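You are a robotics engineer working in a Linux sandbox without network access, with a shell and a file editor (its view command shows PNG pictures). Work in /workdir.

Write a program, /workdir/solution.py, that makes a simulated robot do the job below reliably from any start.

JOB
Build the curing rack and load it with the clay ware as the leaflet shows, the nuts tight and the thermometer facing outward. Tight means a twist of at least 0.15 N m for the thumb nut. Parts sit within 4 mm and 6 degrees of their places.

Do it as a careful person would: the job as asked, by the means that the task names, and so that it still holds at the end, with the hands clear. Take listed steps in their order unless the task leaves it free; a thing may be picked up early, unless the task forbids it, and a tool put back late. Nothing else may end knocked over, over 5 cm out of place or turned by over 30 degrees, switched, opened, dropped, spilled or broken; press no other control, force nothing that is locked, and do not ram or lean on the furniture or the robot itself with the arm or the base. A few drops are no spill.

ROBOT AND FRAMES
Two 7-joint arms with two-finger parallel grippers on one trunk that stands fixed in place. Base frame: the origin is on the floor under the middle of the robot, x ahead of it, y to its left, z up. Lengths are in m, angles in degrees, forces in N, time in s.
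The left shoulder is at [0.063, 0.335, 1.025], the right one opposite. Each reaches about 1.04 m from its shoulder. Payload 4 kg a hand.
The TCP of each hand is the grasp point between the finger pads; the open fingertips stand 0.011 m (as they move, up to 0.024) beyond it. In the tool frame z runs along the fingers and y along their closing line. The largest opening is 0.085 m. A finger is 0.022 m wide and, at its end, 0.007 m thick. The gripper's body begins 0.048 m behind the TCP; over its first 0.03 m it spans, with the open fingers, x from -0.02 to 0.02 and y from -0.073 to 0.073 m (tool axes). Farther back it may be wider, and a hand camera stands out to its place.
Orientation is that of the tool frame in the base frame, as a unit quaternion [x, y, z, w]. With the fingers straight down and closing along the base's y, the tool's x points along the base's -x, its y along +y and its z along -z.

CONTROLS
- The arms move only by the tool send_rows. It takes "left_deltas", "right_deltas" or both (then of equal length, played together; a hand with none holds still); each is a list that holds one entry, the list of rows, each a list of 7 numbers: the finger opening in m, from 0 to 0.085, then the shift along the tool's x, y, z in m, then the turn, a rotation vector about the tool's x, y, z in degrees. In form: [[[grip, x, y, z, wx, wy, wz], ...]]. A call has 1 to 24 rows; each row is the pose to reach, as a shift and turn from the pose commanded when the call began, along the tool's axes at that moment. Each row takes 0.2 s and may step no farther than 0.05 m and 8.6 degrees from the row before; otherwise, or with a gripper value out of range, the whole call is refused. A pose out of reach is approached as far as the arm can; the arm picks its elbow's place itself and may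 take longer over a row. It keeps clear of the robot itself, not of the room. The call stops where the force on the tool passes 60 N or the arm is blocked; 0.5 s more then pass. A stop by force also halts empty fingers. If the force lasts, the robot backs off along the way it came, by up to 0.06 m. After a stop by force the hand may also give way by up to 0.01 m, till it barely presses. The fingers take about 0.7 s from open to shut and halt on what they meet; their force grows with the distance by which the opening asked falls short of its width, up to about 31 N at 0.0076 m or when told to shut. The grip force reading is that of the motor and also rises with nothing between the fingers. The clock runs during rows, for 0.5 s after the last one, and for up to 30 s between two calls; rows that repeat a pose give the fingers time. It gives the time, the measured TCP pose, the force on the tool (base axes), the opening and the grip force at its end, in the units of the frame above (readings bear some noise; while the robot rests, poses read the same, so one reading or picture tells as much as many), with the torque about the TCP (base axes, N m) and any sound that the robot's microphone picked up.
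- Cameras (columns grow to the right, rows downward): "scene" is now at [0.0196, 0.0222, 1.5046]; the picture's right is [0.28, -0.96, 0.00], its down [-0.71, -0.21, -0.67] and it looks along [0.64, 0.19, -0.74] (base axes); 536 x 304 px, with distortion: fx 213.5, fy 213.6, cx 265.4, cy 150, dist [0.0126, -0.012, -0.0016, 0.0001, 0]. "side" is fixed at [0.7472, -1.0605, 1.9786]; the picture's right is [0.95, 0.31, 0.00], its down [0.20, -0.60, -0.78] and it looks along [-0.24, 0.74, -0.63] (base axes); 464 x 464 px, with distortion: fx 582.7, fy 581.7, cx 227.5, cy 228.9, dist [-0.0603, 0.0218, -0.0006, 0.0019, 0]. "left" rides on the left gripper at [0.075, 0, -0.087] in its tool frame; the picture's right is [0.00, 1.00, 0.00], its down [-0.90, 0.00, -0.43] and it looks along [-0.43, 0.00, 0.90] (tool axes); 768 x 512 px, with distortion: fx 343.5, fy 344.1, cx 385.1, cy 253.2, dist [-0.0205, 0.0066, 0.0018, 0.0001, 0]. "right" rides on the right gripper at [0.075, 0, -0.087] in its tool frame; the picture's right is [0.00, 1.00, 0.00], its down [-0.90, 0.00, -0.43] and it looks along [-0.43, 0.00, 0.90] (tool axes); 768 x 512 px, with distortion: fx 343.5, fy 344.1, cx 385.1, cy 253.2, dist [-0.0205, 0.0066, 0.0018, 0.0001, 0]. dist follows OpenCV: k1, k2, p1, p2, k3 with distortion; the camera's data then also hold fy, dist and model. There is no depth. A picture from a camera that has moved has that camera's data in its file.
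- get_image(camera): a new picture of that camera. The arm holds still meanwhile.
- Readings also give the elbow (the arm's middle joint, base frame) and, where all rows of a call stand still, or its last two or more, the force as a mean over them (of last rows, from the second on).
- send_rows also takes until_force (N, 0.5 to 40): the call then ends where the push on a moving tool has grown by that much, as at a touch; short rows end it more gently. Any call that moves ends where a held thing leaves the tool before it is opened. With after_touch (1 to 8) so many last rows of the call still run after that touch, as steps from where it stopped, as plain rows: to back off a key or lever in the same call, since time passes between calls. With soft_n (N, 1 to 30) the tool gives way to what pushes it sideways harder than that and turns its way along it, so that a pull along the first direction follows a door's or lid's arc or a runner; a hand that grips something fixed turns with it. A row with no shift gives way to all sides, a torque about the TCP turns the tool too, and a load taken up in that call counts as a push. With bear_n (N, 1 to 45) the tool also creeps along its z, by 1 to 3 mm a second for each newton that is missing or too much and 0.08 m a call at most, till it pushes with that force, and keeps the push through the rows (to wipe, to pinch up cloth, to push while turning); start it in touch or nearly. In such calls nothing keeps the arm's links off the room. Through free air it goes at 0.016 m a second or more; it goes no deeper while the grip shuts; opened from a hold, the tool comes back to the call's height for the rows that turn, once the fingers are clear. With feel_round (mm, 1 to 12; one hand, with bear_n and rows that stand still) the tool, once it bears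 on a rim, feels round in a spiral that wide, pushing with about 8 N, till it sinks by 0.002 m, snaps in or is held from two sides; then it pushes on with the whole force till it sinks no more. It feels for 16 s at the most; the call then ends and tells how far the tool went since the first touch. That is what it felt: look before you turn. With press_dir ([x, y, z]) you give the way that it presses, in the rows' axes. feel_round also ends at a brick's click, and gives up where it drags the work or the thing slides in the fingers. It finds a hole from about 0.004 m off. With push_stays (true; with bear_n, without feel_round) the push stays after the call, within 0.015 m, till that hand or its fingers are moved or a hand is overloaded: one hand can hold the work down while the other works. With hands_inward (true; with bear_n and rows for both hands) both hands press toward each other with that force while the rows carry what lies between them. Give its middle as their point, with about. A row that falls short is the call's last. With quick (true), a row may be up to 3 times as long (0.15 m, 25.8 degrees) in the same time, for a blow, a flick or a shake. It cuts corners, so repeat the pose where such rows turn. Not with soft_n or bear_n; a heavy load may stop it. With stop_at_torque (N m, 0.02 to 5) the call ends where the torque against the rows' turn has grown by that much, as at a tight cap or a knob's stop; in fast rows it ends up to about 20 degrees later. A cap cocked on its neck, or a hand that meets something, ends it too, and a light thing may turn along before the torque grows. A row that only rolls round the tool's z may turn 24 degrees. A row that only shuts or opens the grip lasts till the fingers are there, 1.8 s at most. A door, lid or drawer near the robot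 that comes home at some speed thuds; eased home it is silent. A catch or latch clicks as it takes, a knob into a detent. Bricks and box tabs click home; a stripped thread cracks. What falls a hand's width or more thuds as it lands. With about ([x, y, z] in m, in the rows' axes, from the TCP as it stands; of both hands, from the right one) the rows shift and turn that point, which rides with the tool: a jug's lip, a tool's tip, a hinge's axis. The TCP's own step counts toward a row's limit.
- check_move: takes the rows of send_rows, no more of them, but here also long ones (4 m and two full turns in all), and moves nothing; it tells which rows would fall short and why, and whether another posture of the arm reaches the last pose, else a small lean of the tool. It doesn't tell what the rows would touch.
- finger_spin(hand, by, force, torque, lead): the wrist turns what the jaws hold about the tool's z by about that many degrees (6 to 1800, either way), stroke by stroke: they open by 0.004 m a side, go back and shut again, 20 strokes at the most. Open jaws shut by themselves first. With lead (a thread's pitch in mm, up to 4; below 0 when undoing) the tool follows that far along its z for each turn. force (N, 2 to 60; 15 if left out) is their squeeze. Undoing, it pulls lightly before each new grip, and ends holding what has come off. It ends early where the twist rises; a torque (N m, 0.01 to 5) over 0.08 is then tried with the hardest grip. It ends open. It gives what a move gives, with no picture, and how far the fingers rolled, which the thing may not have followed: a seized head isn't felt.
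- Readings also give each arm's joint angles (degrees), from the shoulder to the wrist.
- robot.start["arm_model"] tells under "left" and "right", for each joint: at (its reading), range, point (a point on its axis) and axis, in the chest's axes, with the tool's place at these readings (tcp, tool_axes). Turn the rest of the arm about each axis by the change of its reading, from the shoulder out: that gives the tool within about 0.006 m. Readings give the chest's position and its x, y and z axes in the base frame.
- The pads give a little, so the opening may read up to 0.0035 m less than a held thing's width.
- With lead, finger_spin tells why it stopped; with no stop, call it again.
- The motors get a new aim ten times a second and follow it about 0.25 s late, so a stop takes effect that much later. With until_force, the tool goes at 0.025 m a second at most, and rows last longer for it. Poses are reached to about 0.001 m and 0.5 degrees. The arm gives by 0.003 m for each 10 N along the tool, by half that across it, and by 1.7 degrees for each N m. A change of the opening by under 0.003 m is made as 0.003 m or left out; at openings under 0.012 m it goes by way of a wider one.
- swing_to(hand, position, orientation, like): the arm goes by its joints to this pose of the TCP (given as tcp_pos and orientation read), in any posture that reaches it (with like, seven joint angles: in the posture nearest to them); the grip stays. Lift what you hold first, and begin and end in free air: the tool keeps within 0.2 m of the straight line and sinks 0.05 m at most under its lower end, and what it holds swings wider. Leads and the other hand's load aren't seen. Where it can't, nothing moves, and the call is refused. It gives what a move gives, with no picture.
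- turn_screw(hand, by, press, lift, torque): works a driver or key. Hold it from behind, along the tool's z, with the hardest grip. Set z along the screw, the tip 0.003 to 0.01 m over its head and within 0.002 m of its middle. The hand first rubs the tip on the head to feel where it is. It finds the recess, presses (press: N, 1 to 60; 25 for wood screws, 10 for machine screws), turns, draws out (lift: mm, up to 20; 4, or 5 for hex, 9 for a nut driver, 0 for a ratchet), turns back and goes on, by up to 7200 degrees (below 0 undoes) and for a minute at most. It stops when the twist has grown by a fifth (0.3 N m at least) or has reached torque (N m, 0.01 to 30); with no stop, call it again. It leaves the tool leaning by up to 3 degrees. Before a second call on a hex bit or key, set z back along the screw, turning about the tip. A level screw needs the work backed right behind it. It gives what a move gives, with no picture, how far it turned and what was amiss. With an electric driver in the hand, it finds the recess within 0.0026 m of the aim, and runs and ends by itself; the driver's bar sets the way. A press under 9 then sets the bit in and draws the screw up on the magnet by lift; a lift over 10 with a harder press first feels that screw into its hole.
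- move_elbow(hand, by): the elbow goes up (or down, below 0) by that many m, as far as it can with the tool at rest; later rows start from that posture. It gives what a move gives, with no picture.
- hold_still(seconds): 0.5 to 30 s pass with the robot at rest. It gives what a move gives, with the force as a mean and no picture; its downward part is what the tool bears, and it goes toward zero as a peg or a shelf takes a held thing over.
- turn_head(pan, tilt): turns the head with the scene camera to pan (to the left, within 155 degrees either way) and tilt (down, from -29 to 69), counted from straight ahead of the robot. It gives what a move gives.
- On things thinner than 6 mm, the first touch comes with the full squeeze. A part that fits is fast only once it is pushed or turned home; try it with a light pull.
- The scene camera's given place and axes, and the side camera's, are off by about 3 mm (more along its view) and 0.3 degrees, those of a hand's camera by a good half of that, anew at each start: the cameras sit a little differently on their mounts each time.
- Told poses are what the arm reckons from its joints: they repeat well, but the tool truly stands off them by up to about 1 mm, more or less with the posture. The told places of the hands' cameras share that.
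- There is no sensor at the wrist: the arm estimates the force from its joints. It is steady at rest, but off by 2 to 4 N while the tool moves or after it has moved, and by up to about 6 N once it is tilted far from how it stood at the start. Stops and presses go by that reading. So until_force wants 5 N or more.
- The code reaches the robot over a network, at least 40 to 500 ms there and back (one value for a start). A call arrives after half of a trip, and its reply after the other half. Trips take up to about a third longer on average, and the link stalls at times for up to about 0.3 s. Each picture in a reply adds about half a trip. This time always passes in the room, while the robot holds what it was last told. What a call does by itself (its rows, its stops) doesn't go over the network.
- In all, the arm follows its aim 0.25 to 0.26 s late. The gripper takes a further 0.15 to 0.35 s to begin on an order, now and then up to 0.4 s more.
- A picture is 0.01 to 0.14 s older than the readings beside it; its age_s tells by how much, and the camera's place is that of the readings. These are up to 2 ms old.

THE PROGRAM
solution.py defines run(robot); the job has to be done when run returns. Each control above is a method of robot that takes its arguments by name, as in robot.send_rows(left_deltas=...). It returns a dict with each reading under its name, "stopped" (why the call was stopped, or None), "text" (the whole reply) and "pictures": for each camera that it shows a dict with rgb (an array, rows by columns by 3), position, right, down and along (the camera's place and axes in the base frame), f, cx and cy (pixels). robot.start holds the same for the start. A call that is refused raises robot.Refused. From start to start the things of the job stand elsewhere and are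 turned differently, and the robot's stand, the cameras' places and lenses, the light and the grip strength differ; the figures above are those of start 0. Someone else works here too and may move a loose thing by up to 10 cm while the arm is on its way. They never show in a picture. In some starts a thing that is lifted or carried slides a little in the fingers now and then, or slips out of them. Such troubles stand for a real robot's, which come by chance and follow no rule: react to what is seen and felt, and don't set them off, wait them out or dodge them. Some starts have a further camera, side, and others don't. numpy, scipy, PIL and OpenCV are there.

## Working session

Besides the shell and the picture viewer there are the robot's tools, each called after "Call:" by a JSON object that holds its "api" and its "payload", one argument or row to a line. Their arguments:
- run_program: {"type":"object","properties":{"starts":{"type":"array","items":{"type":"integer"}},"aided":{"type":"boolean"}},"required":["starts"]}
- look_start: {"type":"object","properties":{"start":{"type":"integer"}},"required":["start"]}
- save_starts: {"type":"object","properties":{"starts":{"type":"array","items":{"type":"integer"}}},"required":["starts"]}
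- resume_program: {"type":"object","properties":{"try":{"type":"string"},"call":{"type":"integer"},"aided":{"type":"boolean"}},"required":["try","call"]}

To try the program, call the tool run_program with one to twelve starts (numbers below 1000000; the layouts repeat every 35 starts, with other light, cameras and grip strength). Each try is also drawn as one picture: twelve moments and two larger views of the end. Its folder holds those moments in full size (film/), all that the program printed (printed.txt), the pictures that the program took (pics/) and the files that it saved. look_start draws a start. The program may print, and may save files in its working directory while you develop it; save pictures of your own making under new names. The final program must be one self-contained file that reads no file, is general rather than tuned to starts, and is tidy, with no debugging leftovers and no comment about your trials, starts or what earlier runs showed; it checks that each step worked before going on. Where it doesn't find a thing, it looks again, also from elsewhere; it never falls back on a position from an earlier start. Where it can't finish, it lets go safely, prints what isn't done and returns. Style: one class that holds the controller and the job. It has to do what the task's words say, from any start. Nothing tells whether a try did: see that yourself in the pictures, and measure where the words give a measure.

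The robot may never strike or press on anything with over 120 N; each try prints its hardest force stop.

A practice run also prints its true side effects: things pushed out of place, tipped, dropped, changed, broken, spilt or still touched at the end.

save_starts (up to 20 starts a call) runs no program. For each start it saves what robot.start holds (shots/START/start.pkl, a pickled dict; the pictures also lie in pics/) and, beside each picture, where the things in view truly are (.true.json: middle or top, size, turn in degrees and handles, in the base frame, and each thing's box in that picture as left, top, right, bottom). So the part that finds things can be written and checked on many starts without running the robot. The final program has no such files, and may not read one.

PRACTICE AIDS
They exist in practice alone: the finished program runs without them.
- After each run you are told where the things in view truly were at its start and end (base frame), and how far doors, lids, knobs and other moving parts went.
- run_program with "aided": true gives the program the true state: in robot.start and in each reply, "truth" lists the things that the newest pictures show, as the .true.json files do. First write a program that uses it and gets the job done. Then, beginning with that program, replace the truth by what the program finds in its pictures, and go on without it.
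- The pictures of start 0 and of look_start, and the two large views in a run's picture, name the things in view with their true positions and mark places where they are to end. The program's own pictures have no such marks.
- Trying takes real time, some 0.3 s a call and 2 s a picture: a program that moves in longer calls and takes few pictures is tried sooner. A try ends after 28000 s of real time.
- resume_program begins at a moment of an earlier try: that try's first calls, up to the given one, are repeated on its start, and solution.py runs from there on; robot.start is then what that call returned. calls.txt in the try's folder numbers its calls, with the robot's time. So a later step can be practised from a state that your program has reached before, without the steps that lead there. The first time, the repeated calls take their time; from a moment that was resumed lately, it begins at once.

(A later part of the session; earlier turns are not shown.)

```bash
cd /workdir; sed -n 1,340p src/p4.py
```

```text
# ------------------------------------------------------------------------ job

LOOKOUTS = {"left": [(0.42, 0.12), (0.42, 0.46), (0.62, 0.46)], "right": [(0.42, -0.2), (0.6, -0.3)]}
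STOCK = [(PAN, 1, "left"), (DECK, 1, "left"), (POT, 3, "right"), (BEAKER, 3, "right"), (NUT, 4, "right"),
         (POST, 4, "left"), (THERMOMETER, 1, "right")]
LIKELY, SURE = 0.75, 0.95  # qualities of a fit: worth a closer look, and seen for certain
TOUCH, PULL = 6.0, 14.0    # N
FIRM, TIGHT = 0.07, 0.15   # N m
LEAD = 0.001 / 360         # how far a nut sinks for each degree


class Job:
    """The controller and the job. A step that fails raises RuntimeError and is tried anew."""

    def __init__(self, robot):
        self.robot, self.state = robot, dict(robot.start)
        self.opening = {hand: 0.085 for hand in SIDES}
        self.mount = {hand: np.eye(4) for hand in SIDES}
        self.things, self.seats, self.load = [], [], None

    # -------------------------------------------------------------- controller

    def order(self, control, **arguments):
        """Calls a control and keeps its readings. Returns why it stopped, if it did."""
        try:
            reply = getattr(self.robot, control)(**arguments)
        except self.robot.Refused as refusal:
            raise RuntimeError(f"{control} was refused: {refusal}") from refusal
        self.state.update(reply)
        if self.load:
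            self.load.part.pose = self.tool(self.load.hand) @ inverse(self.load.grip)
        return reply["stopped"]

    def tool(self, hand):
        pose = shift(*self.state[hand + "_tcp_pos"])
        pose[:3, :3] = Rotation.from_quat(self.state[hand + "_orientation"]).as_matrix()
        return pose

    def is_free(self, hand):
        return not self.load or self.load.hand != hand

    def is_parked(self, hand):
        return norm(self.tool(hand)[:3, 3] - parking(hand)[:3, 3]) < 0.03

    def send(self, hand, rows, **options):
        return self.order("send_rows", **{hand + "_deltas": [np.asarray(rows, float).tolist()]}, **options)

    def follow(self, hand, path, **options):
        """Moves the tool through the poses. Returns why it stopped, if it did."""
        path = list(path)
        while path:
            back, last, rows = inverse(self.tool(hand)), np.zeros(6), []
            while path and len(rows) < 23 and norm(last[3:]) < 110:
                pose = back @ path[0]
                step = np.r_[pose[:3, 3], rotation_vector(pose)] - last
                excess = max(norm(step[:3]) / 0.045, norm(step[3:]) / 8.4, 1)
                last = last + step / excess
                rows.append([self.opening[hand], *last])
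                path = path[1:] if excess == 1 else path
            stopped = self.send(hand, rows + rows[-1:] * (not path), **options)
            if stopped:
                return stopped
        return None

    def rise(self, hand, height, **options):
        start = self.tool(hand)
        return self.follow(hand, glide(hand, start, within_reach(hand, shift(z=height) @ start), 0.012), **options)

    def touch(self, hand, depth):
        """Lowers the tool slowly, by depth at most. Tells whether it met something."""
        steps = np.linspace(0, -depth, int(np.clip(depth / 0.0015, 2, 23)) + 1)[1:]
        return bool(self.follow(hand, [shift(z=z) @ self.tool(hand) for z in steps], until_force=TOUCH))

    def jaws(self, hand, opening):
        self.opening[hand] = opening
        self.send(hand, [[opening] + [0] * 6] * 2)

    def roll(self, hand, angle, axis, sink=0.0, **options):
        """Turns the hand clockwise about the upright through the axis point. Returns the angle made."""
        start = self.tool(hand)
        if angle_between(start[:3, 2], -UP) < 4:
            steps = np.linspace(0, 1, int(abs(angle) / (15 if options else 23)) + 2)[1:]
            rows = [[self.opening[hand], 0, 0, sink * t, 0, 0, angle * t] for t in steps]
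            self.send(hand, rows + rows[-1:], **options)
        else:
            steps = np.linspace(0, 1, int(abs(angle) / 7) + 2)[1:]
            self.follow(hand, [shift(*axis[:2], -sink * t) @ turn(z=-angle * t) @ shift(*-axis[:2]) @ start
                               for t in steps], **options)
        return (np.sign(angle) * -heading(self.tool(hand) @ inverse(start)) + 20) % 360 - 20

    def twist(self, hand, axis):
        """The torque on the tool about the upright through the axis point; only its changes tell anything."""
        lever = self.tool(hand)[:3, 3] - axis
        return self.state[hand + "_ft_torque"][2] + np.cross(lever, self.state[hand + "_ft_force"])[2]

    def swing(self, hand, goal):
        """Goes by the joints to a pose high above the counter, with the elbow up; where it can't, nothing moves."""
        with suppress(RuntimeError):
            self.order("swing_to", hand=hand, position=goal[:3, 3].tolist(), like=joint_angles(hand, goal).tolist(),
                       orientation=Rotation.from_matrix(goal[:3, :3]).as_quat().tolist())

    def drive(self, hand, goal):
        """Goes to the goal over everything in the way. Tells whether the arm got there."""
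        body = hand_body(max(self.state[hand + "_width"], self.opening[hand]))
        if not self.is_free(hand):
            body.append(thing(self.load.part.kind, inverse(self.load.grip)))
        obstacles = self.besides([self.load.part] if self.load else [])
        stopped = self.follow(hand, route(hand, self.tool(hand), goal, body, obstacles))
        self.check_load()
        if stopped:
            raise RuntimeError(f"the {hand} arm was stopped on its way: {stopped}")
        miss = inverse(self.tool(hand)) @ within_reach(hand, goal)
        return norm(miss[:3, 3]) < 0.008 and norm(rotation_vector(miss)) < 3

    def move(self, hand, goal):
        """Brings the tool to the goal. A swing on the way sets the arm's posture right."""
        far = norm(goal[:2, 3] - self.tool(hand)[:2, 3]) > 0.15 or abs(self.state[hand + "_joint angles"][2]) > 40
        if not (far and self.is_free(hand)) and self.drive(hand, goal):
            return
        self.drive(hand, aloft(hand, self.tool(hand)))
        self.swing(hand, aloft(hand, goal))
        if not self.drive(hand, goal):
            raise RuntimeError(f"the {hand} arm doesn't reach its goal")

    def travel(self, hand, goal):
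        """Brings the tool to the goal, with the other arm put aside."""
        for other in SIDES:
            if other != hand and not self.is_parked(other):
                self.move(other, parking(other))
        self.move(hand, goal)

    def holds(self):
        return abs(self.state[self.load.hand + "_width"] - self.load.part.kind.width) < 0.007

    def check_load(self):
        if self.load and not self.holds():
            raise RuntimeError(f"the {self.load.part.kind.name} is not in the fingers as it should be")

    def picture(self, camera):
        return self.robot.get_image(camera=camera)["pictures"][camera]

    def look(self, hand):
        return make_view(self.picture(hand), self.state[hand + "_width"], self.mount[hand])

    def look_down(self, x, y):
        """A view from high above a place, by the nearest free hand."""
        hand = min(filter(self.is_free, SIDES), key=lambda one: norm(wrist_of(one, overlook(x, y))))
        self.opening[hand] = 0.085
        self.travel(hand, within_reach(hand, overlook(x, y)))
        return self.look(hand)

    def look_at(self, part, suits=lambda way: True):
        """A close view of a part by a free hand, from a direction that suits."""
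        options = [(strain(hand, tool) + self.is_parked(hand), hand, tool) for hand in filter(self.is_free, SIDES)
                   for tool in viewpoints(hand, part) if suits((tool @ CAMERA)[:3, 3] - middle_of(part))]
        for cost, hand, tool in sorted(options, key=lambda option: option[0]):
            if cost < np.inf and crowding(tool, POT, self.things, 0.01) < np.inf \
                    and not blindness(tool, middle_of(part), 0, self.besides(self.family(part))):
                self.opening[hand] = 0.085
                self.travel(hand, tool)
                return self.look(hand)
        return None

    # ------------------------------------------------------------ what is where

    def every(self, kind_of):
        return [part for part in self.things if part.kind is kind_of]

    def besides(self, parts):
        return [other for other in self.things if all(other is not part for part in parts)]

    def family(self, part):
        """The part and all that is joined with it."""
        def root(one):
            return root(one.base) if one.base else one
        return [part] + [other for other in self.besides([part]) if root(other) is root(part)]

    def displace(self, part, motion):
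        for member in self.family(part):
            member.pose = motion @ member.pose

    def survey(self):
        """Calibrates the hands' cameras and finds all parts."""
        for hand in SIDES:
            self.swing(hand, parking(hand))
        scene, views = make_view(self.picture("scene")), {}
        for hand, lookouts in LOOKOUTS.items():
            pictures = []
            for x, y in lookouts:
                self.travel(hand, overlook(x, y))
                pictures.append(self.picture(hand))
            self.mount[hand] = camera_mount([make_view(picture) for picture in pictures])
            views[hand] = [make_view(picture, 0.085, self.mount[hand]) for picture in pictures]
        self.things += find_leaflet(scene, views["left"] + views["right"])
        missing = []
        for kind_of, number, side in STOCK:
            number -= self.collect(views[side], kind_of, number, SURE)
            number -= self.collect(views["left"] + views["right"], kind_of, number, LIKELY) if number else 0
            missing += [thing(kind_of, shift(0.6, 0.35 * SIDES[side])) for _ in range(number)]
        for part in missing:
            self.things.append(part)
            self.seek(part)

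    def collect(self, views, kind_of, number, least):
        """Adds up to so many parts of a kind that the views show standing. Returns their number."""
        pose = shift(z=COUNTER if kind_of is PAN else BOARD)
        group = [thing(one, pose) for one in (kind_of, kind_of.holder) if one]
        found = [moved(group, motion) for rating, motion in find(views, group, self.things, number)[:number] if rating > least]
        for parts in found:
            parts[0].base = parts[1] if kind_of.holder else None
            self.things += parts
        return len(found)

    def levels(self, part):
        """The heights on which a part may stand at its place."""
        if part.base:
            return [BOARD]
        hosts = [host for host in self.every(PAN) + self.every(DECK) if not is_large(part)
                 and (abs(carry(inverse(host.pose), middle_of(part))[0, :2]) < (0.15, 0.0825)).all()]
        levels = [host.pose[2, 3] + (FLOOR if host.kind is PAN else PLATE) for host in hosts] or [COUNTER, BOARD]
        return levels + [part.pose[2, 3]] * int(min(abs(part.pose[2, 3] - level) for level in levels) > 0.008)

    def examine(self, views, part):
        """Measures a part that rests about where it is known to be. Tells whether it is there."""
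        group = self.family(part)
        result = at_rest(views, group, self.besides(group), self.levels(part))
        if result.quality < SURE or result.share < 0.25:
            return False
        self.displace(part, result.motion)
        if part.kind is THERMOMETER and dial_side(views[-1], part) < 0:
            part.pose = part.pose @ turn(z=180)
        return True

    def inspect(self, part, views=()):
        """Examines a part closely from two directions, of which one may be given. Tells whether it is there."""
        views = list(views) or [self.look_at(part)]
        if views[0] is None or not self.examine(views, part):
            return False
        second = self.look_at(part, lambda way: angle_between(way, views[0].eye - middle_of(part)) > 28)
        return second is None or self.examine(views + [second], part)

    def seek(self, part):
        """Searches for a part from above, first around where it was, and makes sure of it from close by."""
        if part.kind is not PAN:
            part.base = None
        last, ruled_out = part.pose, []
        spots = sorted(itertools.product((0.35, 0.6), (-0.45, -0.2, 0.05, 0.3, 0.55)),
                       key=lambda spot: norm(np.add(spot, (0.1, 0)) - last[:2, 3]))
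        for spot in [(max(last[0, 3] - 0.12, 0.3), last[1, 3])] + spots:
            self.displace(part, shift(*last[:2, 3]) @ inverse(part.pose))
            for pose in self.candidates(self.look_down(*spot), part, ruled_out)[:3]:
                self.displace(part, pose @ inverse(part.pose))
                if self.inspect(part):
                    return
                ruled_out.append(pose)
        self.displace(part, shift(*last[:2, 3]) @ inverse(part.pose))
        raise RuntimeError(f"the {part.kind.name} can't be found")

    def candidates(self, view, part, ruled_out):
        """The poses in which a view from above may show a lost part, the likeliest first."""
        group, rated = self.family(part), []
        floors = [COUNTER if part.kind is PAN else BOARD] + [deck.pose[2, 3] + PLATE for deck in self.every(DECK)
                                                             if deck.base and not is_large(part)]
        for floor, stance in itertools.product(floors, [np.eye(4)] + part.kind.lying):
            stance = shift(z=floor) @ stance
            rated += [(rating, motion @ stance) for rating, motion in
                      find([view], moved(group, stance @ inverse(part.pose)), self.besides(group), 1, (PAN, DECK))]
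        return [pose for rating, pose in sorted(rated, key=lambda pair: -pair[0]) if rating > LIKELY and all(
            norm(pose[:3, 3] - other[:3, 3]) > 0.012 or pose[:3, 2] @ other[:3, 2] < 0.8 for other in ruled_out)]

    def level_of(self, seat):
        """The height of a seat as the rack's build gives it, which is surer than a picture's."""
        return place_of(seat)[2, 3] + COUNTER - self.every(PAN)[0].pose[2, 3]

    def measure_seat(self, view, seat):
        """Measures the rack around a seat. Tells whether it is there."""
        self.displace(seat.host, shift(z=self.level_of(seat) - place_of(seat)[2, 3]))
        guides = [seat.host] + (self.every(POST) if seat.kind is DECK else [])
        result = locate(view, guides, self.besides(guides), 0.012, 4)
        if result.quality < SURE:
            return False
        self.displace(seat.host, result.motion)
        close = fit([view], guides, self.besides(guides), [0.002, 0.002, 0.0005, 0, 0, 0.5], (2, 2),
                    shift(*place_of(seat)[:3, 3]), 1.0 if seat.kind is DECK else 0.05)
        self.displace(seat.host, close.motion)
        return True

    def measure_load(self, view):
        """Measures how the held part sits in the fingers."""
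        load = self.load
        load.part.pose = view.tool @ inverse(load.first_grip)
        load.part.pose = in_hand(view, load.part) @ load.part.pose
        load.grip = inverse(load.part.pose) @ view.tool

    def read_dial(self, part):
        """Looks at one of the thermometer's flat sides, to learn which is the face."""
        view = self.look_at(part, lambda way: abs(way @ part.pose[:3, 1]) > 0.55 * norm(way))
        if view is None or not self.examine([view], part):
            self.seek(part)
            raise RuntimeError("the thermometer was not where it was expected")

    # ----------------------------------------------------------------- planning

    def plan(self, part, goal, onto_stud=False):
        """The easiest way for one hand to take the part and leave it at the goal."""
        kind_of, obstacles = part.kind, self.besides([part])
        best = Record(cost=np.inf)
        for hand, grip in itertools.product(SIDES, kind_of.grips):
            grasps = [grasp_on(part, spin @ grip) for spin in kind_of.spins]
            cost, i = easiest(hand, grasps, kind_of, part.pose[:3, 3], obstacles)
            if cost < best.cost:
                more, spin = plan_release(hand, kind_of, inverse(part.pose) @ grasps[i], goal, obstacles, onto_stud)
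                if cost + more < best.cost:
                    best = Record(cost=cost + more, hand=hand, grip=kind_of.spins[i] @ grip, spin=spin)
        return best

    def free_spots(self, part):
        """Places on the counter in front of the robot where the part can be set down for a while, the best first."""
        spots = [shift(x, y, COUNTER) for x in (0.33, 0.28) for y in (0, -0.08, 0.08, -0.16, 0.16)]
        return sorted(spots, key=lambda spot: -min(0.04, *(gap(thing(POT, spot), other) for other in self.besides([part]))))

    def next_move(self, seat):
        """The part to take next for a seat, how, and the pose in which to leave it if it can't get there in one go."""
        goal, onto_stud = place_of(seat), seat.kind is NUT
        loose = [part for part in self.every(seat.kind) if all(part is not other.part for other in self.seats)]
        part = min(loose, key=lambda one: min(10 * norm(one.pose[:2, 3] - goal[:2, 3]), one.pose[0, 3]))
        plan, stop = self.plan(part, goal, onto_stud), None
        if plan.cost > 4 and not is_large(part):
            cost, here, stances = plan.cost, part.pose, [np.eye(4)]
            if is_fallen(part):
                stances += [turn(z=yaw) @ shift(-part.kind.middle[2] * pose[0, 2], -part.kind.middle[2] * pose[1, 2]) @ pose
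                            for pose in part.kind.lying for yaw in range(0, 360, 90)]
            for stance in stances:
                first = self.plan(part, self.free_spots(part)[0] @ stance)
                if first.cost + 1 < cost:
                    part.pose = self.free_spots(part)[0] @ stance
                    total = first.cost + self.plan(part, goal, onto_stud).cost + 1
                    if total < cost:
                        cost, plan, stop = total, first, part.pose
                    part.pose = here
```

```bash
cd /workdir; sed -n 341,661p src/p4.py
```

```text
        if plan.cost == np.inf:
            self.inspect(part)
            raise RuntimeError(f"no hand can bring the {part.kind.name} to its seat")
        return part, plan, stop

    # ------------------------------------------------------------- manipulation

    def pick(self, part, hand, grip):
        """Takes the part. Tells whether it could be taken as planned."""
        def feasible():
            grasp = grasp_on(part, grip)
            return norm(rotation_vector(inverse(planned) @ grasp)) < 30 and strain(hand, grasp) < np.inf \
                and crowding(grasp, kind_of, self.besides([part]), 0) < np.inf

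        kind_of, planned = part.kind, grasp_on(part, grip)
        self.opening[hand] = kind_of.opening
        self.travel(hand, shift(z=kind_of.hover) @ planned)
        first = self.look(hand)
        if not self.examine([first], part):
            self.seek(part)
            return False
        if not feasible():
            return False
        grasp = grasp_on(part, grip)
        self.follow(hand, [shift(z=kind_of.hover - 0.015) @ grasp])
        for tolerance in (0.001, 0.001, 0.003):
            stopped = self.follow(hand, [grasp], until_force=TOUCH + 2)
            view, group = self.look(hand), self.family(part)
            if not part.base and not is_large(part):
                self.examine([first, view], part)
            result = fit([view], group, self.besides(group), [0.002, 0.002, 0.0004, 0, 0, yaw_step(part) / 8], (8, 5, 3, 2, 2))
            if result.quality < 0.8:
                break
            self.displace(part, result.motion)
            error = inverse(view.tool) @ grasp_on(part, grip)
            if norm(error[:3, 3]) < tolerance:
                self.lift(part, hand, grasp_on(part, grip), error)
                return True
            if stopped or not feasible():
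                break
            grasp = self.tool(hand) @ error
        self.rise(hand, kind_of.hover)
        if stopped:
            self.check_neighbours(part)
        return False

    def check_neighbours(self, part):
        """Makes sure that the loose parts around a part are where they are known to be."""
        view = self.look_down(part.pose[0, 3] - 0.08, part.pose[1, 3])
        for other in self.besides([part]):
            loose = not other.base and other.kind.lying and norm(other.pose[:2, 3] - part.pose[:2, 3]) < 0.2
            if loose and not self.examine([view], other) and not self.inspect(other):
                self.seek(other)

    def lift(self, part, hand, grasp, error):
        """Shuts the fingers, which stand off the grasp by the error, and draws the part up."""
        self.jaws(hand, 0.0)
        centred = shift(error[0, 3], 0, error[2, 3])
        if not part.kind.holder:
            centred[:3, :3] = error[:3, :3]
        grip = inverse(part.pose) @ grasp @ inverse(centred)
        self.load, part.base = Record(part=part, hand=hand, grip=grip, first_grip=grip, origin=part.pose), None
        self.check_load()
        stopped = self.rise(hand, part.kind.entry + 0.012, until_force=PULL)
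        self.check_load()
        if stopped:
            self.release()
            raise RuntimeError(f"the {part.kind.name} is stuck")

    def release(self):
        """Opens the fingers and draws the hand up clear of the part."""
        part, hand = self.load.part, self.load.hand
        self.load = None
        self.jaws(hand, part.kind.opening)
        self.rise(hand, part.kind.hover)

    def set_down(self, goal):
        """Leaves the held part resting in a pose."""
        hand = self.load.hand
        self.travel(hand, shift(z=0.02) @ goal @ self.load.grip)
        self.measure_load(self.look(hand))
        self.follow(hand, [shift(z=0.012) @ goal @ self.load.grip])
        self.touch(hand, 0.025)
        self.release()

    def align(self, seat, spin):
        """Brings the held part just above its seat, by sight. The first look is from aside, to tell the two apart."""
        part, hand = self.load.part, self.load.hand

        def goal(height):
            return shift(z=part.kind.entry + height) @ place_of(seat) @ spin

        self.travel(hand, goal(0.04) @ self.load.grip @ shift(y=0.016) if part.kind.holder else goal(0.02) @ self.load.grip)
        for looks in range(5):
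            view = self.look(hand)
            if is_large(part) or not looks:
                self.measure_load(view)
            if seat.kind is not DECK and not self.measure_seat(view, seat):
                self.seek(self.every(PAN)[0])
                raise RuntimeError("the rack was not where it was expected")
            foot, target = part.pose[:3, 3], goal(0.003)
            offset, angles = target[:3, 3] - foot, rotation_vector(target @ inverse(part.pose))
            miss = max(norm(offset[:2]), np.radians(norm(angles)) * (0.15 if is_large(part) else 0.02))
            if offset[2] > -0.003 and miss < part.kind.play:
                return
            gain = 0.6 if norm(offset) < 0.0015 and looks else 1.0
            aside = shift(*(foot + gain * offset * [1, 1, offset[2] > 0])) @ turn(*gain * angles) @ shift(*-foot) @ self.tool(hand)
            self.follow(hand, [aside] * (1 + (miss > 0.003)) + [shift(z=min(offset[2], 0)) @ aside])
            self.check_load()

    def insert(self, seat, spin):
        """Lowers the held part until its seat has caught it, feeling for that in a ring of places if need be."""
        part, hand, entry = self.load.part, self.load.hand, seat.kind.entry

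        def proud():
            return part.pose[2, 3] - self.level_of(seat)

        for spread, first in ((2, 0), (3.4, 30), (1.4, 30), (3.4, 0)):
            self.align(seat, spin)
            above = self.tool(hand)
            ring = [turn(z=first + 60 * i)[:3, 0] * spread * part.kind.play for i in range(6)]
            for offset in [None] + ring:
                if offset is not None:
                    self.follow(hand, [shift(*offset) @ above])
                self.touch(hand, proud() + 0.01)
                self.check_load()
                if 0.003 < proud() < entry - 0.006 and part.kind is not DECK:
                    self.touch(hand, proud() + 0.01)
                if proud() < max(entry - 0.006, 0.0022 if part.kind is NUT else 0.0036) \
                        and (part.kind is not NUT or proud() > -0.003):
                    return
                self.rise(hand, above[2, 3] - self.tool(hand)[2, 3])
        raise RuntimeError(f"the {part.kind.name} doesn't go into its seat")

    def screw_down(self, seat):
        """Turns the nut, which is in the fingers and on its stud, until it is tight."""
        nut, hand, twists = seat.part, seat.hand, [0.0]

        def sunk():
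            return seat.top - nut.pose[2, 3]

        for count in range(int(4500 / seat.stroke)):
            axis, starting = nut.pose[:3, 3], sunk() < 0.0012
            self.jaws(hand, 0.0)
            if abs(self.state[hand + "_width"] - NUT.width) > 0.004 or (starting and count * seat.stroke > 1800):
                self.jaws(hand, NUT.opening)
                self.rise(hand, NUT.hover)
                seat.part = nut.base = None
                raise RuntimeError("the nut has not caught its thread")
            if starting:
                made = self.roll(hand, seat.stroke, axis, bear_n=5, press_dir=(-self.tool(hand)[2, :3]).tolist())
            else:
                sink = LEAD * seat.stroke * (twists[-1] < FIRM)
                made = self.roll(hand, seat.stroke, axis, sink)
                nut.pose = shift(z=-sink) @ nut.pose
            wound = self.twist(hand, axis)
            self.jaws(hand, NUT.opening)
            twists.append(wound - self.twist(hand, axis))
            self.roll(hand, -made, axis)
            firm = len(list(itertools.takewhile(lambda twist: twist > FIRM, twists[::-1])))
            if starting or firm or count % 3 == 0:
                self.centre_on(seat)
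            if sunk() > 0.003 and firm >= (2 if max(twists[-2:]) > TIGHT else 6):
                seat.done = True
                break
        self.rise(hand, NUT.hover)

    def centre_on(self, seat):
        """Measures a nut on its stud and brings the open fingers to their place around it."""
        nut, view = seat.part, self.look(seat.hand)
        result = best_of(fit([view], [nut], [], [0.002, 0.002, 0.002, 0, 0, 0], (8, 5, 3, 2, 2),
                             start=shift(z=self.level_of(seat) - depth - nut.pose[2, 3])) for depth in np.linspace(0, THREAD, 4))
        if result.quality > SURE:
            nut.pose = result.motion @ nut.pose
            seat.top = max(seat.top, nut.pose[2, 3])
            offset = (grasp_on(nut, seat.grip) - view.tool)[:3, 3]
            if 0.0006 < norm(offset) < 0.008:
                self.follow(seat.hand, [shift(*0.8 * offset) @ self.tool(seat.hand)], until_force=TOUCH + 2)

    def return_to_nut(self, seat):
        """Brings the open fingers around a nut that is on its stud but not yet tight."""
        self.opening[seat.hand] = NUT.opening
        self.travel(seat.hand, shift(z=NUT.hover) @ grasp_on(seat.part, seat.grip))
        self.measure_seat(self.look(seat.hand), seat)
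        self.follow(seat.hand, [grasp_on(seat.part, seat.grip)], until_force=TOUCH + 2)
        self.centre_on(seat)

    def fill(self, seat):
        """One attempt to bring a part to its seat and to finish it there."""
        if seat.part:
            self.return_to_nut(seat)
            self.screw_down(seat)
            return
        if seat.kind is THERMOMETER:
            self.read_dial(self.every(THERMOMETER)[0])
        part, plan, stop = self.next_move(seat)
        hand = plan.hand
        if seat.kind is DECK and norm(part.pose[:2, 3] - place_of(seat)[:2, 3]) > 0.05:
            self.opening[hand] = 0.085
            above = shift(*-plan.grip[:2, 3], 0.11) @ plan.grip @ shift(x=0.05)
            self.travel(hand, within_reach(hand, place_of(seat) @ above))
            if not self.measure_seat(self.look(hand), seat):
                self.seek(seat.host)
                return
        if not self.pick(part, hand, plan.grip):
            return
        if stop is not None:
            self.set_down(stop @ plan.spin)
            return
        self.insert(seat, plan.spin)
        if seat.kind is NUT:
            self.load, part.base, part.pose = None, seat.host, place_of(seat) @ shift(*carry(inverse(place_of(seat)), part.pose[:3, 3])[0])
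            seat.part, seat.hand, seat.grip, seat.top = part, hand, plan.spin @ plan.grip, 0.0
            seat.stroke = plan_strokes(hand, place_of(seat) @ shift(z=-THREAD), grasp_on(thing(NUT, np.eye(4)), plan.grip),
                                       self.besides([part]))[2]
            self.screw_down(seat)
        else:
            self.release()
            self.confirm(seat, part, self.look(hand))

    def confirm(self, seat, part, view):
        """Notes the part as seated if it is seen so."""
        if seat.kind is not DECK:
            self.measure_seat(view, seat)
        if not (self.examine([view], part) if yaw_step(part) else self.inspect(part, [view])):
            self.seek(part)
        error = inverse(place_of(seat)) @ part.pose
        askew = min(norm(rotation_vector(error @ spin)) for spin in part.kind.spins)
        if norm(error[:2, 3]) < 0.0035 and error[2, 3] < 0.003 and angle_between(error[:3, 2], UP) < 1 and askew < 60:
            seat.part, seat.done, part.base, part.pose = part, True, seat.host, place_of(seat)

    def review(self, kinds):
        """Looks whether the seated parts of these kinds are still in their seats."""
        pan = self.every(PAN)[0]
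        view = self.look_down(pan.pose[0, 3] - 0.06, pan.pose[1, 3])
        for seat in self.seats:
            if seat.done and any(seat.kind is one for one in kinds) and self.measure_seat(view, seat):
                part = seat.part
                result = locate(view, [part], self.besides([part]), 0.004)
                if result.share > 0.5 and (result.quality < LIKELY or norm(carry(result.motion - np.eye(4), middle_of(part)))[0] > 0.004):
                    seat.part, seat.done, part.base = None, False, None
                    self.confirm(seat, part, self.look_at(part) or view)

    def empty_hand(self):
        """Puts a held part safely down. Returns the part if it isn't known where it has ended up."""
        part, hand, origin = self.load.part, self.load.hand, self.load.origin
        if self.holds():
            spots = [origin] * (not part.kind.holder) + self.free_spots(part)[:1]
            plans = [(*plan_release(hand, part.kind, self.load.grip, spot, self.besides([part])), spot) for spot in spots]
            cost, spin, spot = min(plans + [(np.inf, np.eye(4), origin)], key=lambda plan: plan[0])
            with suppress(RuntimeError):
                self.set_down(spot @ spin)
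                return None
        if self.load and self.state[hand + "_width"] > 0.004:
            self.follow(hand, glide(hand, self.tool(hand), shift(z=COUNTER - self.tool(hand)[2, 3]) @ self.tool(hand), 0.005),
                        until_force=TOUCH)
        if self.load:
            self.release()
        return part

    # ---------------------------------------------------------------------- job

    def lay_out_seats(self):
        """Lists the seats in the leaflet's order; within a step, the farthest from the arm comes first."""
        pan, deck = self.every(PAN)[0], self.every(DECK)[0]
        facing = turn(z=0 if pan.pose[:3, 1] @ wrist_of("right", pan.pose @ DOWN) > 0 else 180)
        on_posts = shift(z=FLOOR + SHOULDER) @ facing
        steps = [(POT, pan, "right", [shift(x, 0, FLOOR) for x in RINGS]),
                 (POST, pan, "left", [shift(x, y, FLOOR) for x, y in CORNERS]),
                 (DECK, pan, "left", [on_posts]),
                 (NUT, deck, "right", [shift(x, y, PLATE + THREAD) for x, y in CORNERS]),
                 (BEAKER, deck, "right", [shift(x, 0, PLATE) for x in RINGS]),
                 (THERMOMETER, deck, "right", [BRASS_SOCKET])]
        for kind_of, host, hand, offsets in steps:
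            frame = pan.pose if host is pan else pan.pose @ on_posts
            offsets.sort(key=lambda offset: -norm(wrist_of(hand, frame @ offset @ DOWN)))
            self.seats += [Record(kind=kind_of, host=host, offset=offset, part=None, done=False) for offset in offsets]

    def complete(self, seats):
        """Fills the seats one after the other."""
        for seat in seats:
            for _ in range(10):
                if seat.done:
                    break
                try:
                    self.fill(seat)
                except RuntimeError as trouble:
                    print(f"trying again: {trouble}")
                    lost = self.load and self.empty_hand()
                    if lost:
                        self.seek(lost)
            if not seat.done:
                raise RuntimeError(f"a {seat.kind.name} can't be fitted")

    def build(self):
        lower = [seat for seat in self.seats if seat.kind is POT or seat.kind is POST]
        for seats, loose in ((lower, [POT]), (self.seats, [BEAKER, THERMOMETER])):
            if not all(seat.done for seat in seats):
                self.complete(seats)
                self.review(loose)
                self.complete(seats)

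    def run(self):
        try:
            self.survey()
            self.lay_out_seats()
            self.build()
        except RuntimeError as trouble:
            left = [seat.kind.name for seat in self.seats if not seat.done]
            print(f"not done: {trouble}; still to be fitted: {', '.join(left) if self.seats else 'everything'}")
        finally:
            with suppress(RuntimeError):
                if self.load:
                    self.empty_hand()
            for hand in SIDES:
                with suppress(RuntimeError):
                    self.move(hand, parking(hand))


def run(robot):
    Job(robot).run()
```

```bash
cd /workdir; cat dev/hooks.py dev/mkres.py dev/dry.py dev/rp.py
```

```text
# ---- development hooks
import pickle, time, traceback
np.set_printoptions(precision=4, suppress=True, linewidth=200)
LOG = open("log.txt", "w", buffering=1)
NAMES = {'pan': 'blue oven pan', 'pot': 'little clay pot', 'beaker': 'clay beaker', 'post': 'square post', 'deck': 'upper deck', 'nut': 'thumb nut', 'thermometer': 'oven thermometer'}
DEV = Record(truth=[], pics=0, calls=0, depth=0, t0=time.process_time(), job=None, stop=None)
def say(*a):
    print(f"{DEV.job.state['clock']:7.1f} c{DEV.calls:<4d}" + ' ' * DEV.depth, *a, file=LOG)
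def brief(p):
    m = middle_of(p)
    return f"{p.kind.name}({m[0]:.4f},{m[1]:.4f},{m[2]:.4f} y{heading(p.pose):.1f} t{angle_between(p.pose[:3, 2], UP):.1f})"
def versus(p):
    L = [t for t in DEV.truth if t['name'] == NAMES.get(p.kind.name)]
    if not L:
        return brief(p)
    t = min(L, key=lambda t: norm(middle_of(p) - t['centre']))
    e = (middle_of(p) - t['centre']) * 1000
    per = 360 / p.kind.symmetry
    return brief(p) + f" err[{e[0]:.1f},{e[1]:.1f},{e[2]:.1f}" + (f" y{(heading(p.pose) - t['yaw'] + per / 2) % per - per / 2:.1f}" if per > 20 else '') + f" T{t['tilt']}]"
def wrap(name, show=None):
    inner = getattr(Job, name)
    def outer(self, *a, **k):
        DEV.job = self
        if show is None:
            say(name, *[brief(x) if hasattr(x, 'pose') else x for x in a if hasattr(x, 'pose') or isinstance(x, str)])
        DEV.depth += 1
        try:
            r = inner(self, *a, **k)
        except Exception as e:
            DEV.depth -= 1
            if not getattr(e, 'told', 0):
                say('!!', name, repr(e)); e.told = 1
            raise
        DEV.depth -= 1
        if show:
            text = show(self, r, *a, **k)
            if text: say(name, text)
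        return r
    setattr(Job, name, outer)
def show_order(self, r, control, **k):
    DEV.calls += 1
    hand = k.get('hand') or ('left' if 'left_deltas' in k else 'right')
    opts = ' '.join(f"{a[:8]}={b}" for a, b in k.items() if not a.endswith('deltas') and a not in ('position', 'orientation', 'like', 'press_dir'))
    heard = self.state.pop('heard', None)
    if (opts and control != 'swing_to') or r or heard:
        s = self.state
        r = r and r.split(':', 1)[-1].split(';')[0][:50]
        return f"{opts} ->{r} {heard or ''} z{s[hand + '_tcp_pos'][2]} F{s[hand + '_ft_force']} w{s[hand + '_width']}"
def picture(self, camera):
    r = self.robot.get_image(camera=camera)
    DEV.calls += 1; DEV.pics += 1
    old, DEV.truth = DEV.truth, r.get('truth', [])
    p = r['pictures'][camera]
    cv2.imwrite(f"v{DEV.pics:03d}.jpg", p['rgb'][..., 2::-1], [cv2.IMWRITE_JPEG_QUALITY, 98, cv2.IMWRITE_JPEG_SAMPLING_FACTOR, cv2.IMWRITE_JPEG_SAMPLING_FACTOR_444])
    index = {id(t): i for i, t in enumerate(self.things)}
    pickle.dump(dict(pic={k: v for k, v in p.items() if k != 'rgb'}, truth=DEV.truth, camera=camera, call=DEV.calls, mount=self.mount.get(camera),
                     state={k: v for k, v in self.state.items() if k not in ('pictures', 'text', 'truth')}, **snapshot(self)), open(f"v{DEV.pics:03d}.pkl", 'wb'))
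    return p
def snapshot(self):
    index = {id(t): i for i, t in enumerate(self.things)}
    return dict(things=[([n for n, k in globals().items() if k is t.kind][0], t.pose, index.get(id(t.base))) for t in self.things],
                seats=[(s.kind.name.upper(), index[id(s.host)], s.offset, index.get(id(s.part)), {k: v for k, v in vars(s).items() if k in ('done', 'hand', 'grip', 'stroke', 'top')}) for s in self.seats],
                mounts=self.mount, opening=self.opening,
                load=self.load and (index[id(self.load.part)], self.load.hand, self.load.grip, self.load.first_grip, self.load.origin))
Job.picture = picture
_fit = fit
def fit(*a, **k):
    r = _fit(*a, **k); DEV.fits.append(r)
    return r
DEV.fits = []
def _keep(name):
    inner = globals()[name]
    def outer(*a, **k):
        DEV.fits = []
        r = inner(*a, **k); setattr(DEV, name, r); setattr(DEV, name + '_fits', DEV.fits)
        return r
    globals()[name] = outer
for name in ('at_rest', 'locate', 'in_hand', 'dial_side'):
    _keep(name)
for name in ('pick', 'set_down', 'seek', 'empty_hand', 'inspect', 'check_neighbours', 'review', 'return_to_nut'):
    wrap(name)
wrap('order', show_order)
wrap('survey', lambda self, r: ' '.join(brief(p) for p in self.things if p.kind.name in ('pan', 'deck', 'leaflet', 'thermometer')))
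wrap('examine', lambda self, r, views, part: f"v{DEV.pics}x{len(views)} {'' if r else 'NOT '}{versus(part)} q{DEV.at_rest.quality:.2f} s{DEV.at_rest.share:.2f}" + (f" dial{getattr(DEV, 'dial_side', '')}" if part.kind is THERMOMETER else ''))
wrap('measure_seat', lambda self, r, view, seat: f"v{DEV.pics} {'' if r else 'NOT '}{versus(seat.host)} q{DEV.locate.quality:.2f}")
wrap('measure_load', lambda self, r, view: f"v{DEV.pics} {'SLID ' if DEV.in_hand is not DEV.in_hand_fits[0].motion else ''}{versus(self.load.part)} q{DEV.in_hand_fits[0].quality:.2f}/{max(f.quality for f in DEV.in_hand_fits):.2f} in{((inverse(self.load.grip) @ np.r_[self.load.part.kind.middle, 1])[:3] * 1000).round(1)}")
DEV.twists = []; DEV.made = 0
def show_twist(self, r, hand, axis):
    DEV.twists.append(r)
    if len(DEV.twists) % 2 == 0:
        return f"{DEV.twists[-2] - r:.3f} made {DEV.made:.0f}"
def show_roll(self, r, hand, angle, *a, **k):
    DEV.made = r
wrap('twist', show_twist)
wrap('roll', show_roll)
wrap('drive', lambda self, r, hand, goal: not r and f"MISS {hand} {(inverse(self.tool(hand)) @ goal)[:3, 3].round(3)} j{self.state[hand + '_joint angles']}")
wrap('look_at', lambda self, r, part, *a: r is None and f"NONE {brief(part)}")
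wrap('centre_on', lambda self, r, seat: f"v{DEV.pics} {versus(seat.part)} sunk{(seat.top - seat.part.pose[2, 3]) * 1000:.1f} q{max(f.quality for f in DEV.fits[-4:]):.2f}")
wrap('lift', lambda self, r, part, hand, grasp, error: f"v{DEV.pics} e{(error[:3, 3] * 1000).round(1)} w{self.state[hand + '_width']} F{self.state[hand + '_gripper_force']} tilt{angle_between(grasp[:3, 2], -UP):.0f} {hand}")
def show_fill(self, r, seat):
    pickle.dump(snapshot(self), open(f"s{DEV.calls:04d}.pkl", 'wb'))
    return f"{'SEATED' if seat.done else 'OPEN'} {seat.kind.name} cpu {time.process_time() - DEV.t0:.0f}"
wrap('fill', show_fill)
_run = run
def run(robot):
    try:
        _run(robot)
    except Exception:
        print(traceback.format_exc()[-1500:]); print(traceback.format_exc(), file=LOG)
    print('end', DEV.job.state['clock'], 'pics', DEV.pics, 'cpu', round(time.process_time() - DEV.t0))
"""mkres.py run snapshotfile [experiment.py] : builds solution.py that resumes from a snapshot"""
import sys,pickle,base64,subprocess,zlib
run,name=sys.argv[1:3]
d=pickle.load(open(f'/workdir/runs/{run}/{name}.pkl','rb'))
call=d.get('call') or int(name[1:])
d={k:d[k] for k in('things','seats','mounts','opening','load')}
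blob=base64.b64encode(zlib.compress(pickle.dumps(d))).decode()
open('/workdir/dev/res.py','w').write(f'''
import base64, zlib
SNAP = pickle.loads(zlib.decompress(base64.b64decode("{blob}")))
def restore(self):
    DEV.job = self; DEV.calls = {call}
    self.state['clock'] = 0
    self.order("hold_still", seconds=0.5)
    self.things = [thing(globals()[n], p) for n, p, b in SNAP['things']]
    for t, (n, p, b) in zip(self.things, SNAP['things']): t.base = None if b is None else self.things[b]
    self.seats = [Record(kind=globals()[k], host=self.things[h], offset=o, part=None if p is None else self.things[p], **m) for k, h, o, p, m in SNAP['seats']]
    self.mount, self.opening = SNAP['mounts'], SNAP['opening']
    if SNAP['load']:
        i, hand, grip, first, origin = SNAP['load']
        self.load = Record(part=self.things[i], hand=hand, grip=grip, first_grip=first, origin=origin)
Job.survey = restore
Job.lay_out_seats = lambda self: None
''')
subprocess.run(['/workdir/mk.sh','hooks','res']+sys.argv[3:])
print('resume at call',call)
from rp import *
import json
class Refused(Exception): pass
class Fake:
    Refused=Refused
    def __init__(s,st):
        s.start=pickle.load(open(f'/workdir/shots/{st}/start.pkl','rb')); s.T={}; s.w={h:.085 for h in SIDES}; s.t=0; s.turned=0; s.minroom=1; s.maxspan=0; s.maxroll=0
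        for h in SIDES: s.T[h]=parking(h)
    def reply(s,stopped=None):
        r={'stopped':stopped,'clock':s.t}
        for h in SIDES: r.update({h+'_tcp_pos':s.T[h][:3,3].tolist(),h+'_orientation':Rotation.from_matrix(s.T[h][:3,:3]).as_quat().tolist(),h+'_width':s.w[h],h+'_joint angles':joint_angles(h,s.T[h]).tolist(),h+'_ft_force':[0,0,0],h+'_ft_torque':[0,0,.2*(s.turned>3 and s.w[h]==NUT.width)]})
        return r
    def send_rows(s,**k):
        h='left' if 'left_deltas' in k else 'right'; rows=np.array(k[h+'_deltas'][0]); assert len(rows)<=24
        d=np.diff(np.vstack([np.zeros(7),rows]),axis=0); pure=abs(rows[:,4:6]).max()<1e-9
        assert norm(d[:,1:4]).max()<=.05 and norm(d[:,4:]).max()<=(24 if pure else 8.6),d
        T0=s.T[h]; J=s.job
        for r in rows:
            s.T[h]=T0@shift(*r[1:4])@turn(*r[4:]); s.maxspan=max(s.maxspan,norm(wrist_of(h,s.T[h]))); s.maxroll=max(s.maxroll,abs(joint_angles(h,s.T[h])[6]))
        s.t+=.2*len(rows)+.7; s.w[h]=rows[-1,0] or s.width
        if k.get('until_force',99)<10 and J.load: s.T[h]=shift(z=.01)@s.T[h]; return s.reply('touch')
        if rows[-1,0]==0 and not rows[:,1:].any(): s.turned+=1
        return s.reply()
    def swing_to(s,hand,position,orientation,like):
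        T=shift(*position); T[:3,:3]=Rotation.from_quat(orientation).as_matrix(); s.T[hand]=T; s.t+=3
        assert min(position[2],s.T[hand][2,3])>1.19,position
        return s.reply()
def layout(st,R):
    TT={}
    for f in glob.glob(f'/workdir/shots/{st}/pics/*.true.json'):
        d=json.load(open(f)); d=d if isinstance(d,list) else d['things']
        for p in truths(d): TT[tuple(p.t['centre'])]=p
    L=[]
    for p in TT.values():
        q=thing(p.kind,p.pose); L.append(q)
        if q.kind is not PAN and q.pose[2,3]>.921: q.pose[2,3]=BOARD
        if q.kind.holder: q.base=thing(q.kind.holder,q.pose.copy()); L.append(q.base)
    N=sorted([p for p in L if p.kind is NUT],key=lambda p:p.pose[0,3])
    if len(N)==3: L.append(thing(NUT,shift(*(N[2].pose[:3,3]-N[1].pose[:3,3]))@N[2].pose))
    p=find_leaflet(make_view(R.start['pictures']['scene']),[])[0].pose
    return L+[thing(LEAFLET,shift(.7125 if p[0,3]>.7 else .6625,round((p[1,3]-.025)/.05)*.05+.025,COUNTER))]
_route=route; WORST=[1,'']
def route(hand,start,goal,body,obs):
    p=_route(hand,start,goal,body,obs)
    for T in p[1:-1]:
        c=clearance(moved(body,T),obs)
        if c<WORST[0]: WORST[:]=c,body[-1].kind.name
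    return p
import sys; vis=sys.modules['rp']; vis.route=route
_f=fit; _l=locate
for st in map(int,sys.argv[1:]):
    vis.fit=_f; vis.locate=_l
    R=Fake(st); J=Job(R); R.job=J; J.state.update(R.reply()); out=[]; WORST[:]=1,''
    LL=layout(st,R); J.survey=lambda:J.things.extend(LL); J.look=lambda h:Record(tool=J.tool(h),eye=(J.tool(h)@CAMERA)[:3,3])
    J.examine=J.measure_seat=J.measure_load=lambda *a:True
    vis.fit=lambda *a,**k:Record(quality=2,motion=np.eye(4),share=1)
    def centre_on(seat):
        seat.top=place_of(seat)[2,3]
        if R.turned>2: seat.part.pose=place_of(seat)@shift(z=-THREAD)
    vis.locate=lambda *a,**k:Record(quality=2,motion=np.eye(4),share=1)
    def look_at(part,*a,inner=J.look_at):
        r=inner(part,*a)
        if r is None: out.append('NOVIEW')
        return r
    J.look_at=look_at
    J.centre_on=centre_on
    def pick(part,hand,grip,inner=J.pick):
        R.width=part.kind.width; R.turned=0; out.append(f"{part.kind.name[:3] if part.kind is not POST else 'pst'}{hand[0].upper()}{angle_between((part.pose@grip)[:3,2],-UP):.0f}"); return inner(part,hand,grip)
    J.pick=pick
    def roll(hand,angle,*a,inner=J.roll,**k):
        if 'bear_n' in k and '/' not in out[-1]: out[-1]+=f'/{angle}'
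        return inner(hand,angle,*a,**k)
    J.roll=roll
    t0=time.time(); J.run(); print(st,' '.join(out),f'| t{R.t:.0f} cpu{time.time()-t0:.0f} span{R.maxspan:.3f} j7 {R.maxroll:.0f} room {WORST[0]*1000:.0f} {WORST[1]}',flush=True)
import sys,glob,pickle,time,os
exec(open('/workdir/src/p1.py').read()+open('/workdir/src/p2.py').read()+open('/workdir/src/p3.py').read()+open('/workdir/src/p4.py').read())
np.set_printoptions(precision=4,suppress=True,linewidth=170)
KINDS={'blue oven pan':PAN,'little clay pot':POT,'clay beaker':BEAKER,'square post':POST,'upper deck':DECK,'thumb nut':NUT,'oven thermometer':THERMOMETER}
def truths(truth):
    L=[]
    for t in truth:
        k=KINDS.get(t['name'])
        if k is None: continue
        p=thing(k,shift(*t['centre'])@turn(z=t['yaw'])@shift(*-k.middle)); p.t=t; L.append(p)
    return L
def rp(run,n):
    """view, record"""
    base=f'/workdir/runs/{run}/v{n:03d}'
    d=Record(**pickle.load(open(base+'.pkl','rb')))
    pic=dict(d.pic,rgb=cv2.imread(base+'.jpg')[...,::-1])
    hand=d.camera
    v=make_view(pic,d.state[hand+'_width'],d.mount) if hand in SIDES else make_view(pic)
    d.parts=[thing(globals()[n],p) for n,p,b in d.things]
    for t,(n,p,b) in zip(d.parts,d.things): t.base=None if b is None else d.parts[b]
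    d.true=truths(d.truth); d.picture=pic
    return v,d
def count(run): return len(glob.glob(f'/workdir/runs/{run}/v*.pkl'))
def paint(v,P=None,z=1,im=None,col=(0,255,0),g=.7):
    if im is None: im=cv2.resize((255*(v.rgb/255)**g).clip(0,255).astype(np.uint8),None,fx=z,fy=z,interpolation=cv2.INTER_CUBIC)
    if P is not None:
        for p in (project(v,P)+.5)*z-.5: cv2.circle(im,tuple(np.round(p).astype(int).tolist()),1 if z>1 else 0,col,-1)
    return im
def crop(v,im,P,z,m=20):
    q=project(v,P); a=np.clip(q.min(0)-m,0,[767,511]).astype(int); b=np.clip(q.max(0)+m,0,[767,511]).astype(int)
    return im[a[1]*z:b[1]*z,a[0]*z:b[0]*z]
def tile(ims,W=1500):
    rows=[];cur=[];w=0
    for im in ims:
        if cur and w+im.shape[1]>W: rows.append(cur);cur=[];w=0
        cur.append(im);w+=im.shape[1]+4
    rows.append(cur)
    H=sum(max(i.shape[0] for i in r)+4 for r in rows); W=max(sum(i.shape[1]+4 for i in r) for r in rows)
    out=np.zeros((H,W,3),np.uint8);y=0
    for r in rows:
        x=0
        for i in r: out[y:y+i.shape[0],x:x+i.shape[1]]=i;x+=i.shape[1]+4
        y+=max(i.shape[0] for i in r)+4
    return out
def save(im,f='a'): cv2.imwrite(f'/workdir/dev/{f}.png',im[...,::-1])
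```

```bash
cd /workdir; cp -r src src_v5; cat dev/x5.py; for s in 0 2 3 14 20 50; do echo == $s; grep -E "SLID|!!|thud" runs/028_start$s/log.txt | cut -c1-190 | grep -v "SLID deck" | head -14; done
```

```text
def build(self):
    seat = [s for s in self.seats if s.kind is NUT and s.done][-1]
    hand = seat.hand; s = self.state
    def yaw():
        self.picture(hand)
        t = min([t for t in DEV.truth if 'nut' in t['name']], key=lambda t: norm(np.subtract(t['centre'], self.tool(hand)[:3, 3])))
        return t['yaw'], t['centre'][2]
    def trial(tag, limit, step, total=60):
        start = self.tool(hand); axis = start[:3, 3]
        self.jaws(hand, 0.0)
        rows = [[0, 0, 0, 0, 0, 0, a] for a in np.arange(step, total + 1, step)]
        r = self.send(hand, rows, stop_at_torque=limit)
        made = -heading(self.tool(hand) @ inverse(start))
        w = self.twist(hand, axis); self.jaws(hand, NUT.opening); w -= self.twist(hand, axis)
        self.roll(hand, -made, axis)
        return f"{'S' if r else '-'}{made:.0f}/{w:.2f}"
    def series(tag):
        print(tag, yaw())
        for limit, step in ((0.15, 5), (0.25, 5), (0.35, 5), (0.25, 12), (0.5, 5)):
            print(tag, limit, step, *[trial(tag, limit, step) for _ in range(4)], yaw())
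            self.centre_on(seat)
        for torque in (0.2, 0.3):
            start = self.tool(hand); t0 = s['clock']
            r = self.order('finger_spin', hand=hand, by=60, force=40, torque=torque, lead=1)
            made = -heading(self.tool(hand) @ inverse(start))
            print(tag, 'spin', torque, r, s.get('fingers rolled'), s.get('strokes'), round(made), round(s['clock'] - t0), yaw())
            self.opening[hand] = NUT.opening; self.jaws(hand, NUT.opening); self.roll(hand, -made, start[:3, 3]); self.centre_on(seat)
    self.return_to_nut(seat)
    series('tight')
    self.rise(hand, NUT.hover)
    seat = [s for s in self.seats if s.kind is NUT and not s.done][0]
    class Enough(Exception): pass
    inner = self.centre_on
    def centre_on(seat):
        inner(seat)
        if seat.top - seat.part.pose[2, 3] > 0.0008: raise Enough
    self.centre_on = centre_on
    try:
        self.complete([seat])
    except Enough:
        pass
    self.centre_on = inner; hand = seat.hand
    series('free')
    self.rise(hand, NUT.hover)
Job.build = build
== 0
  204.4 c108   measure_load v33 SLID post(0.5952,0.2155,1.0262 y-50.4 t0.2) err[1.2,-0.5,1.2 y-0.4 T0] q0.72/1.59 in[-0.4  0.  29.4]
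  785.2 c457    order  -> the held thing left the tool thud z1.0739 F[-0.3, 1.1, -0.7] w0.0
  785.2 c457   !! drive RuntimeError('the nut is not in the fingers as it should be')
  825.4 c473  !! fill RuntimeError('no hand can bring the nut to its seat')
  871.0 c493   !! pick RuntimeError("the left arm doesn't reach its goal")
  873.8 c494    !! drive RuntimeError('the left arm was stopped on its way: stopped in row 3 (left hand): the force on the tool passed its limit at 76 N (the readings are from after the stop
  877.0 c495    !! drive RuntimeError('the left arm was stopped on its way: stopped in row 3 (left hand): the force on the tool passed its limit at 63 N (the readings are from after the stop
== 2
  471.7 c229    !! drive RuntimeError('the nut is not in the fingers as it should be')
  515.5 c245  !! fill RuntimeError('no hand can bring the nut to its seat')
  524.9 c249  !! fill RuntimeError('no hand can bring the nut to its seat')
  534.3 c253  !! fill RuntimeError('no hand can bring the nut to its seat')
  543.7 c257  !! fill RuntimeError('no hand can bring the nut to its seat')
  553.0 c261  !! fill RuntimeError('no hand can bring the nut to its seat')
  562.5 c265  !! fill RuntimeError('no hand can bring the nut to its seat')
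  571.9 c269  !! fill RuntimeError('no hand can bring the nut to its seat')
  581.3 c273  !! fill RuntimeError('no hand can bring the nut to its seat')
  590.6 c277  !! fill RuntimeError('no hand can bring the nut to its seat')
== 3
== 14
  308.2 c168   measure_load v56 SLID post(0.4858,0.1364,1.0344 y-6.5 t0.8) err[-0.2,1.4,0.4 y-0.5 T0] q1.37/1.58 in[-1.7 -0.1 18.5]
  926.5 c460   !! drive RuntimeError('the nut is not in the fingers as it should be')
== 20
== 50
```

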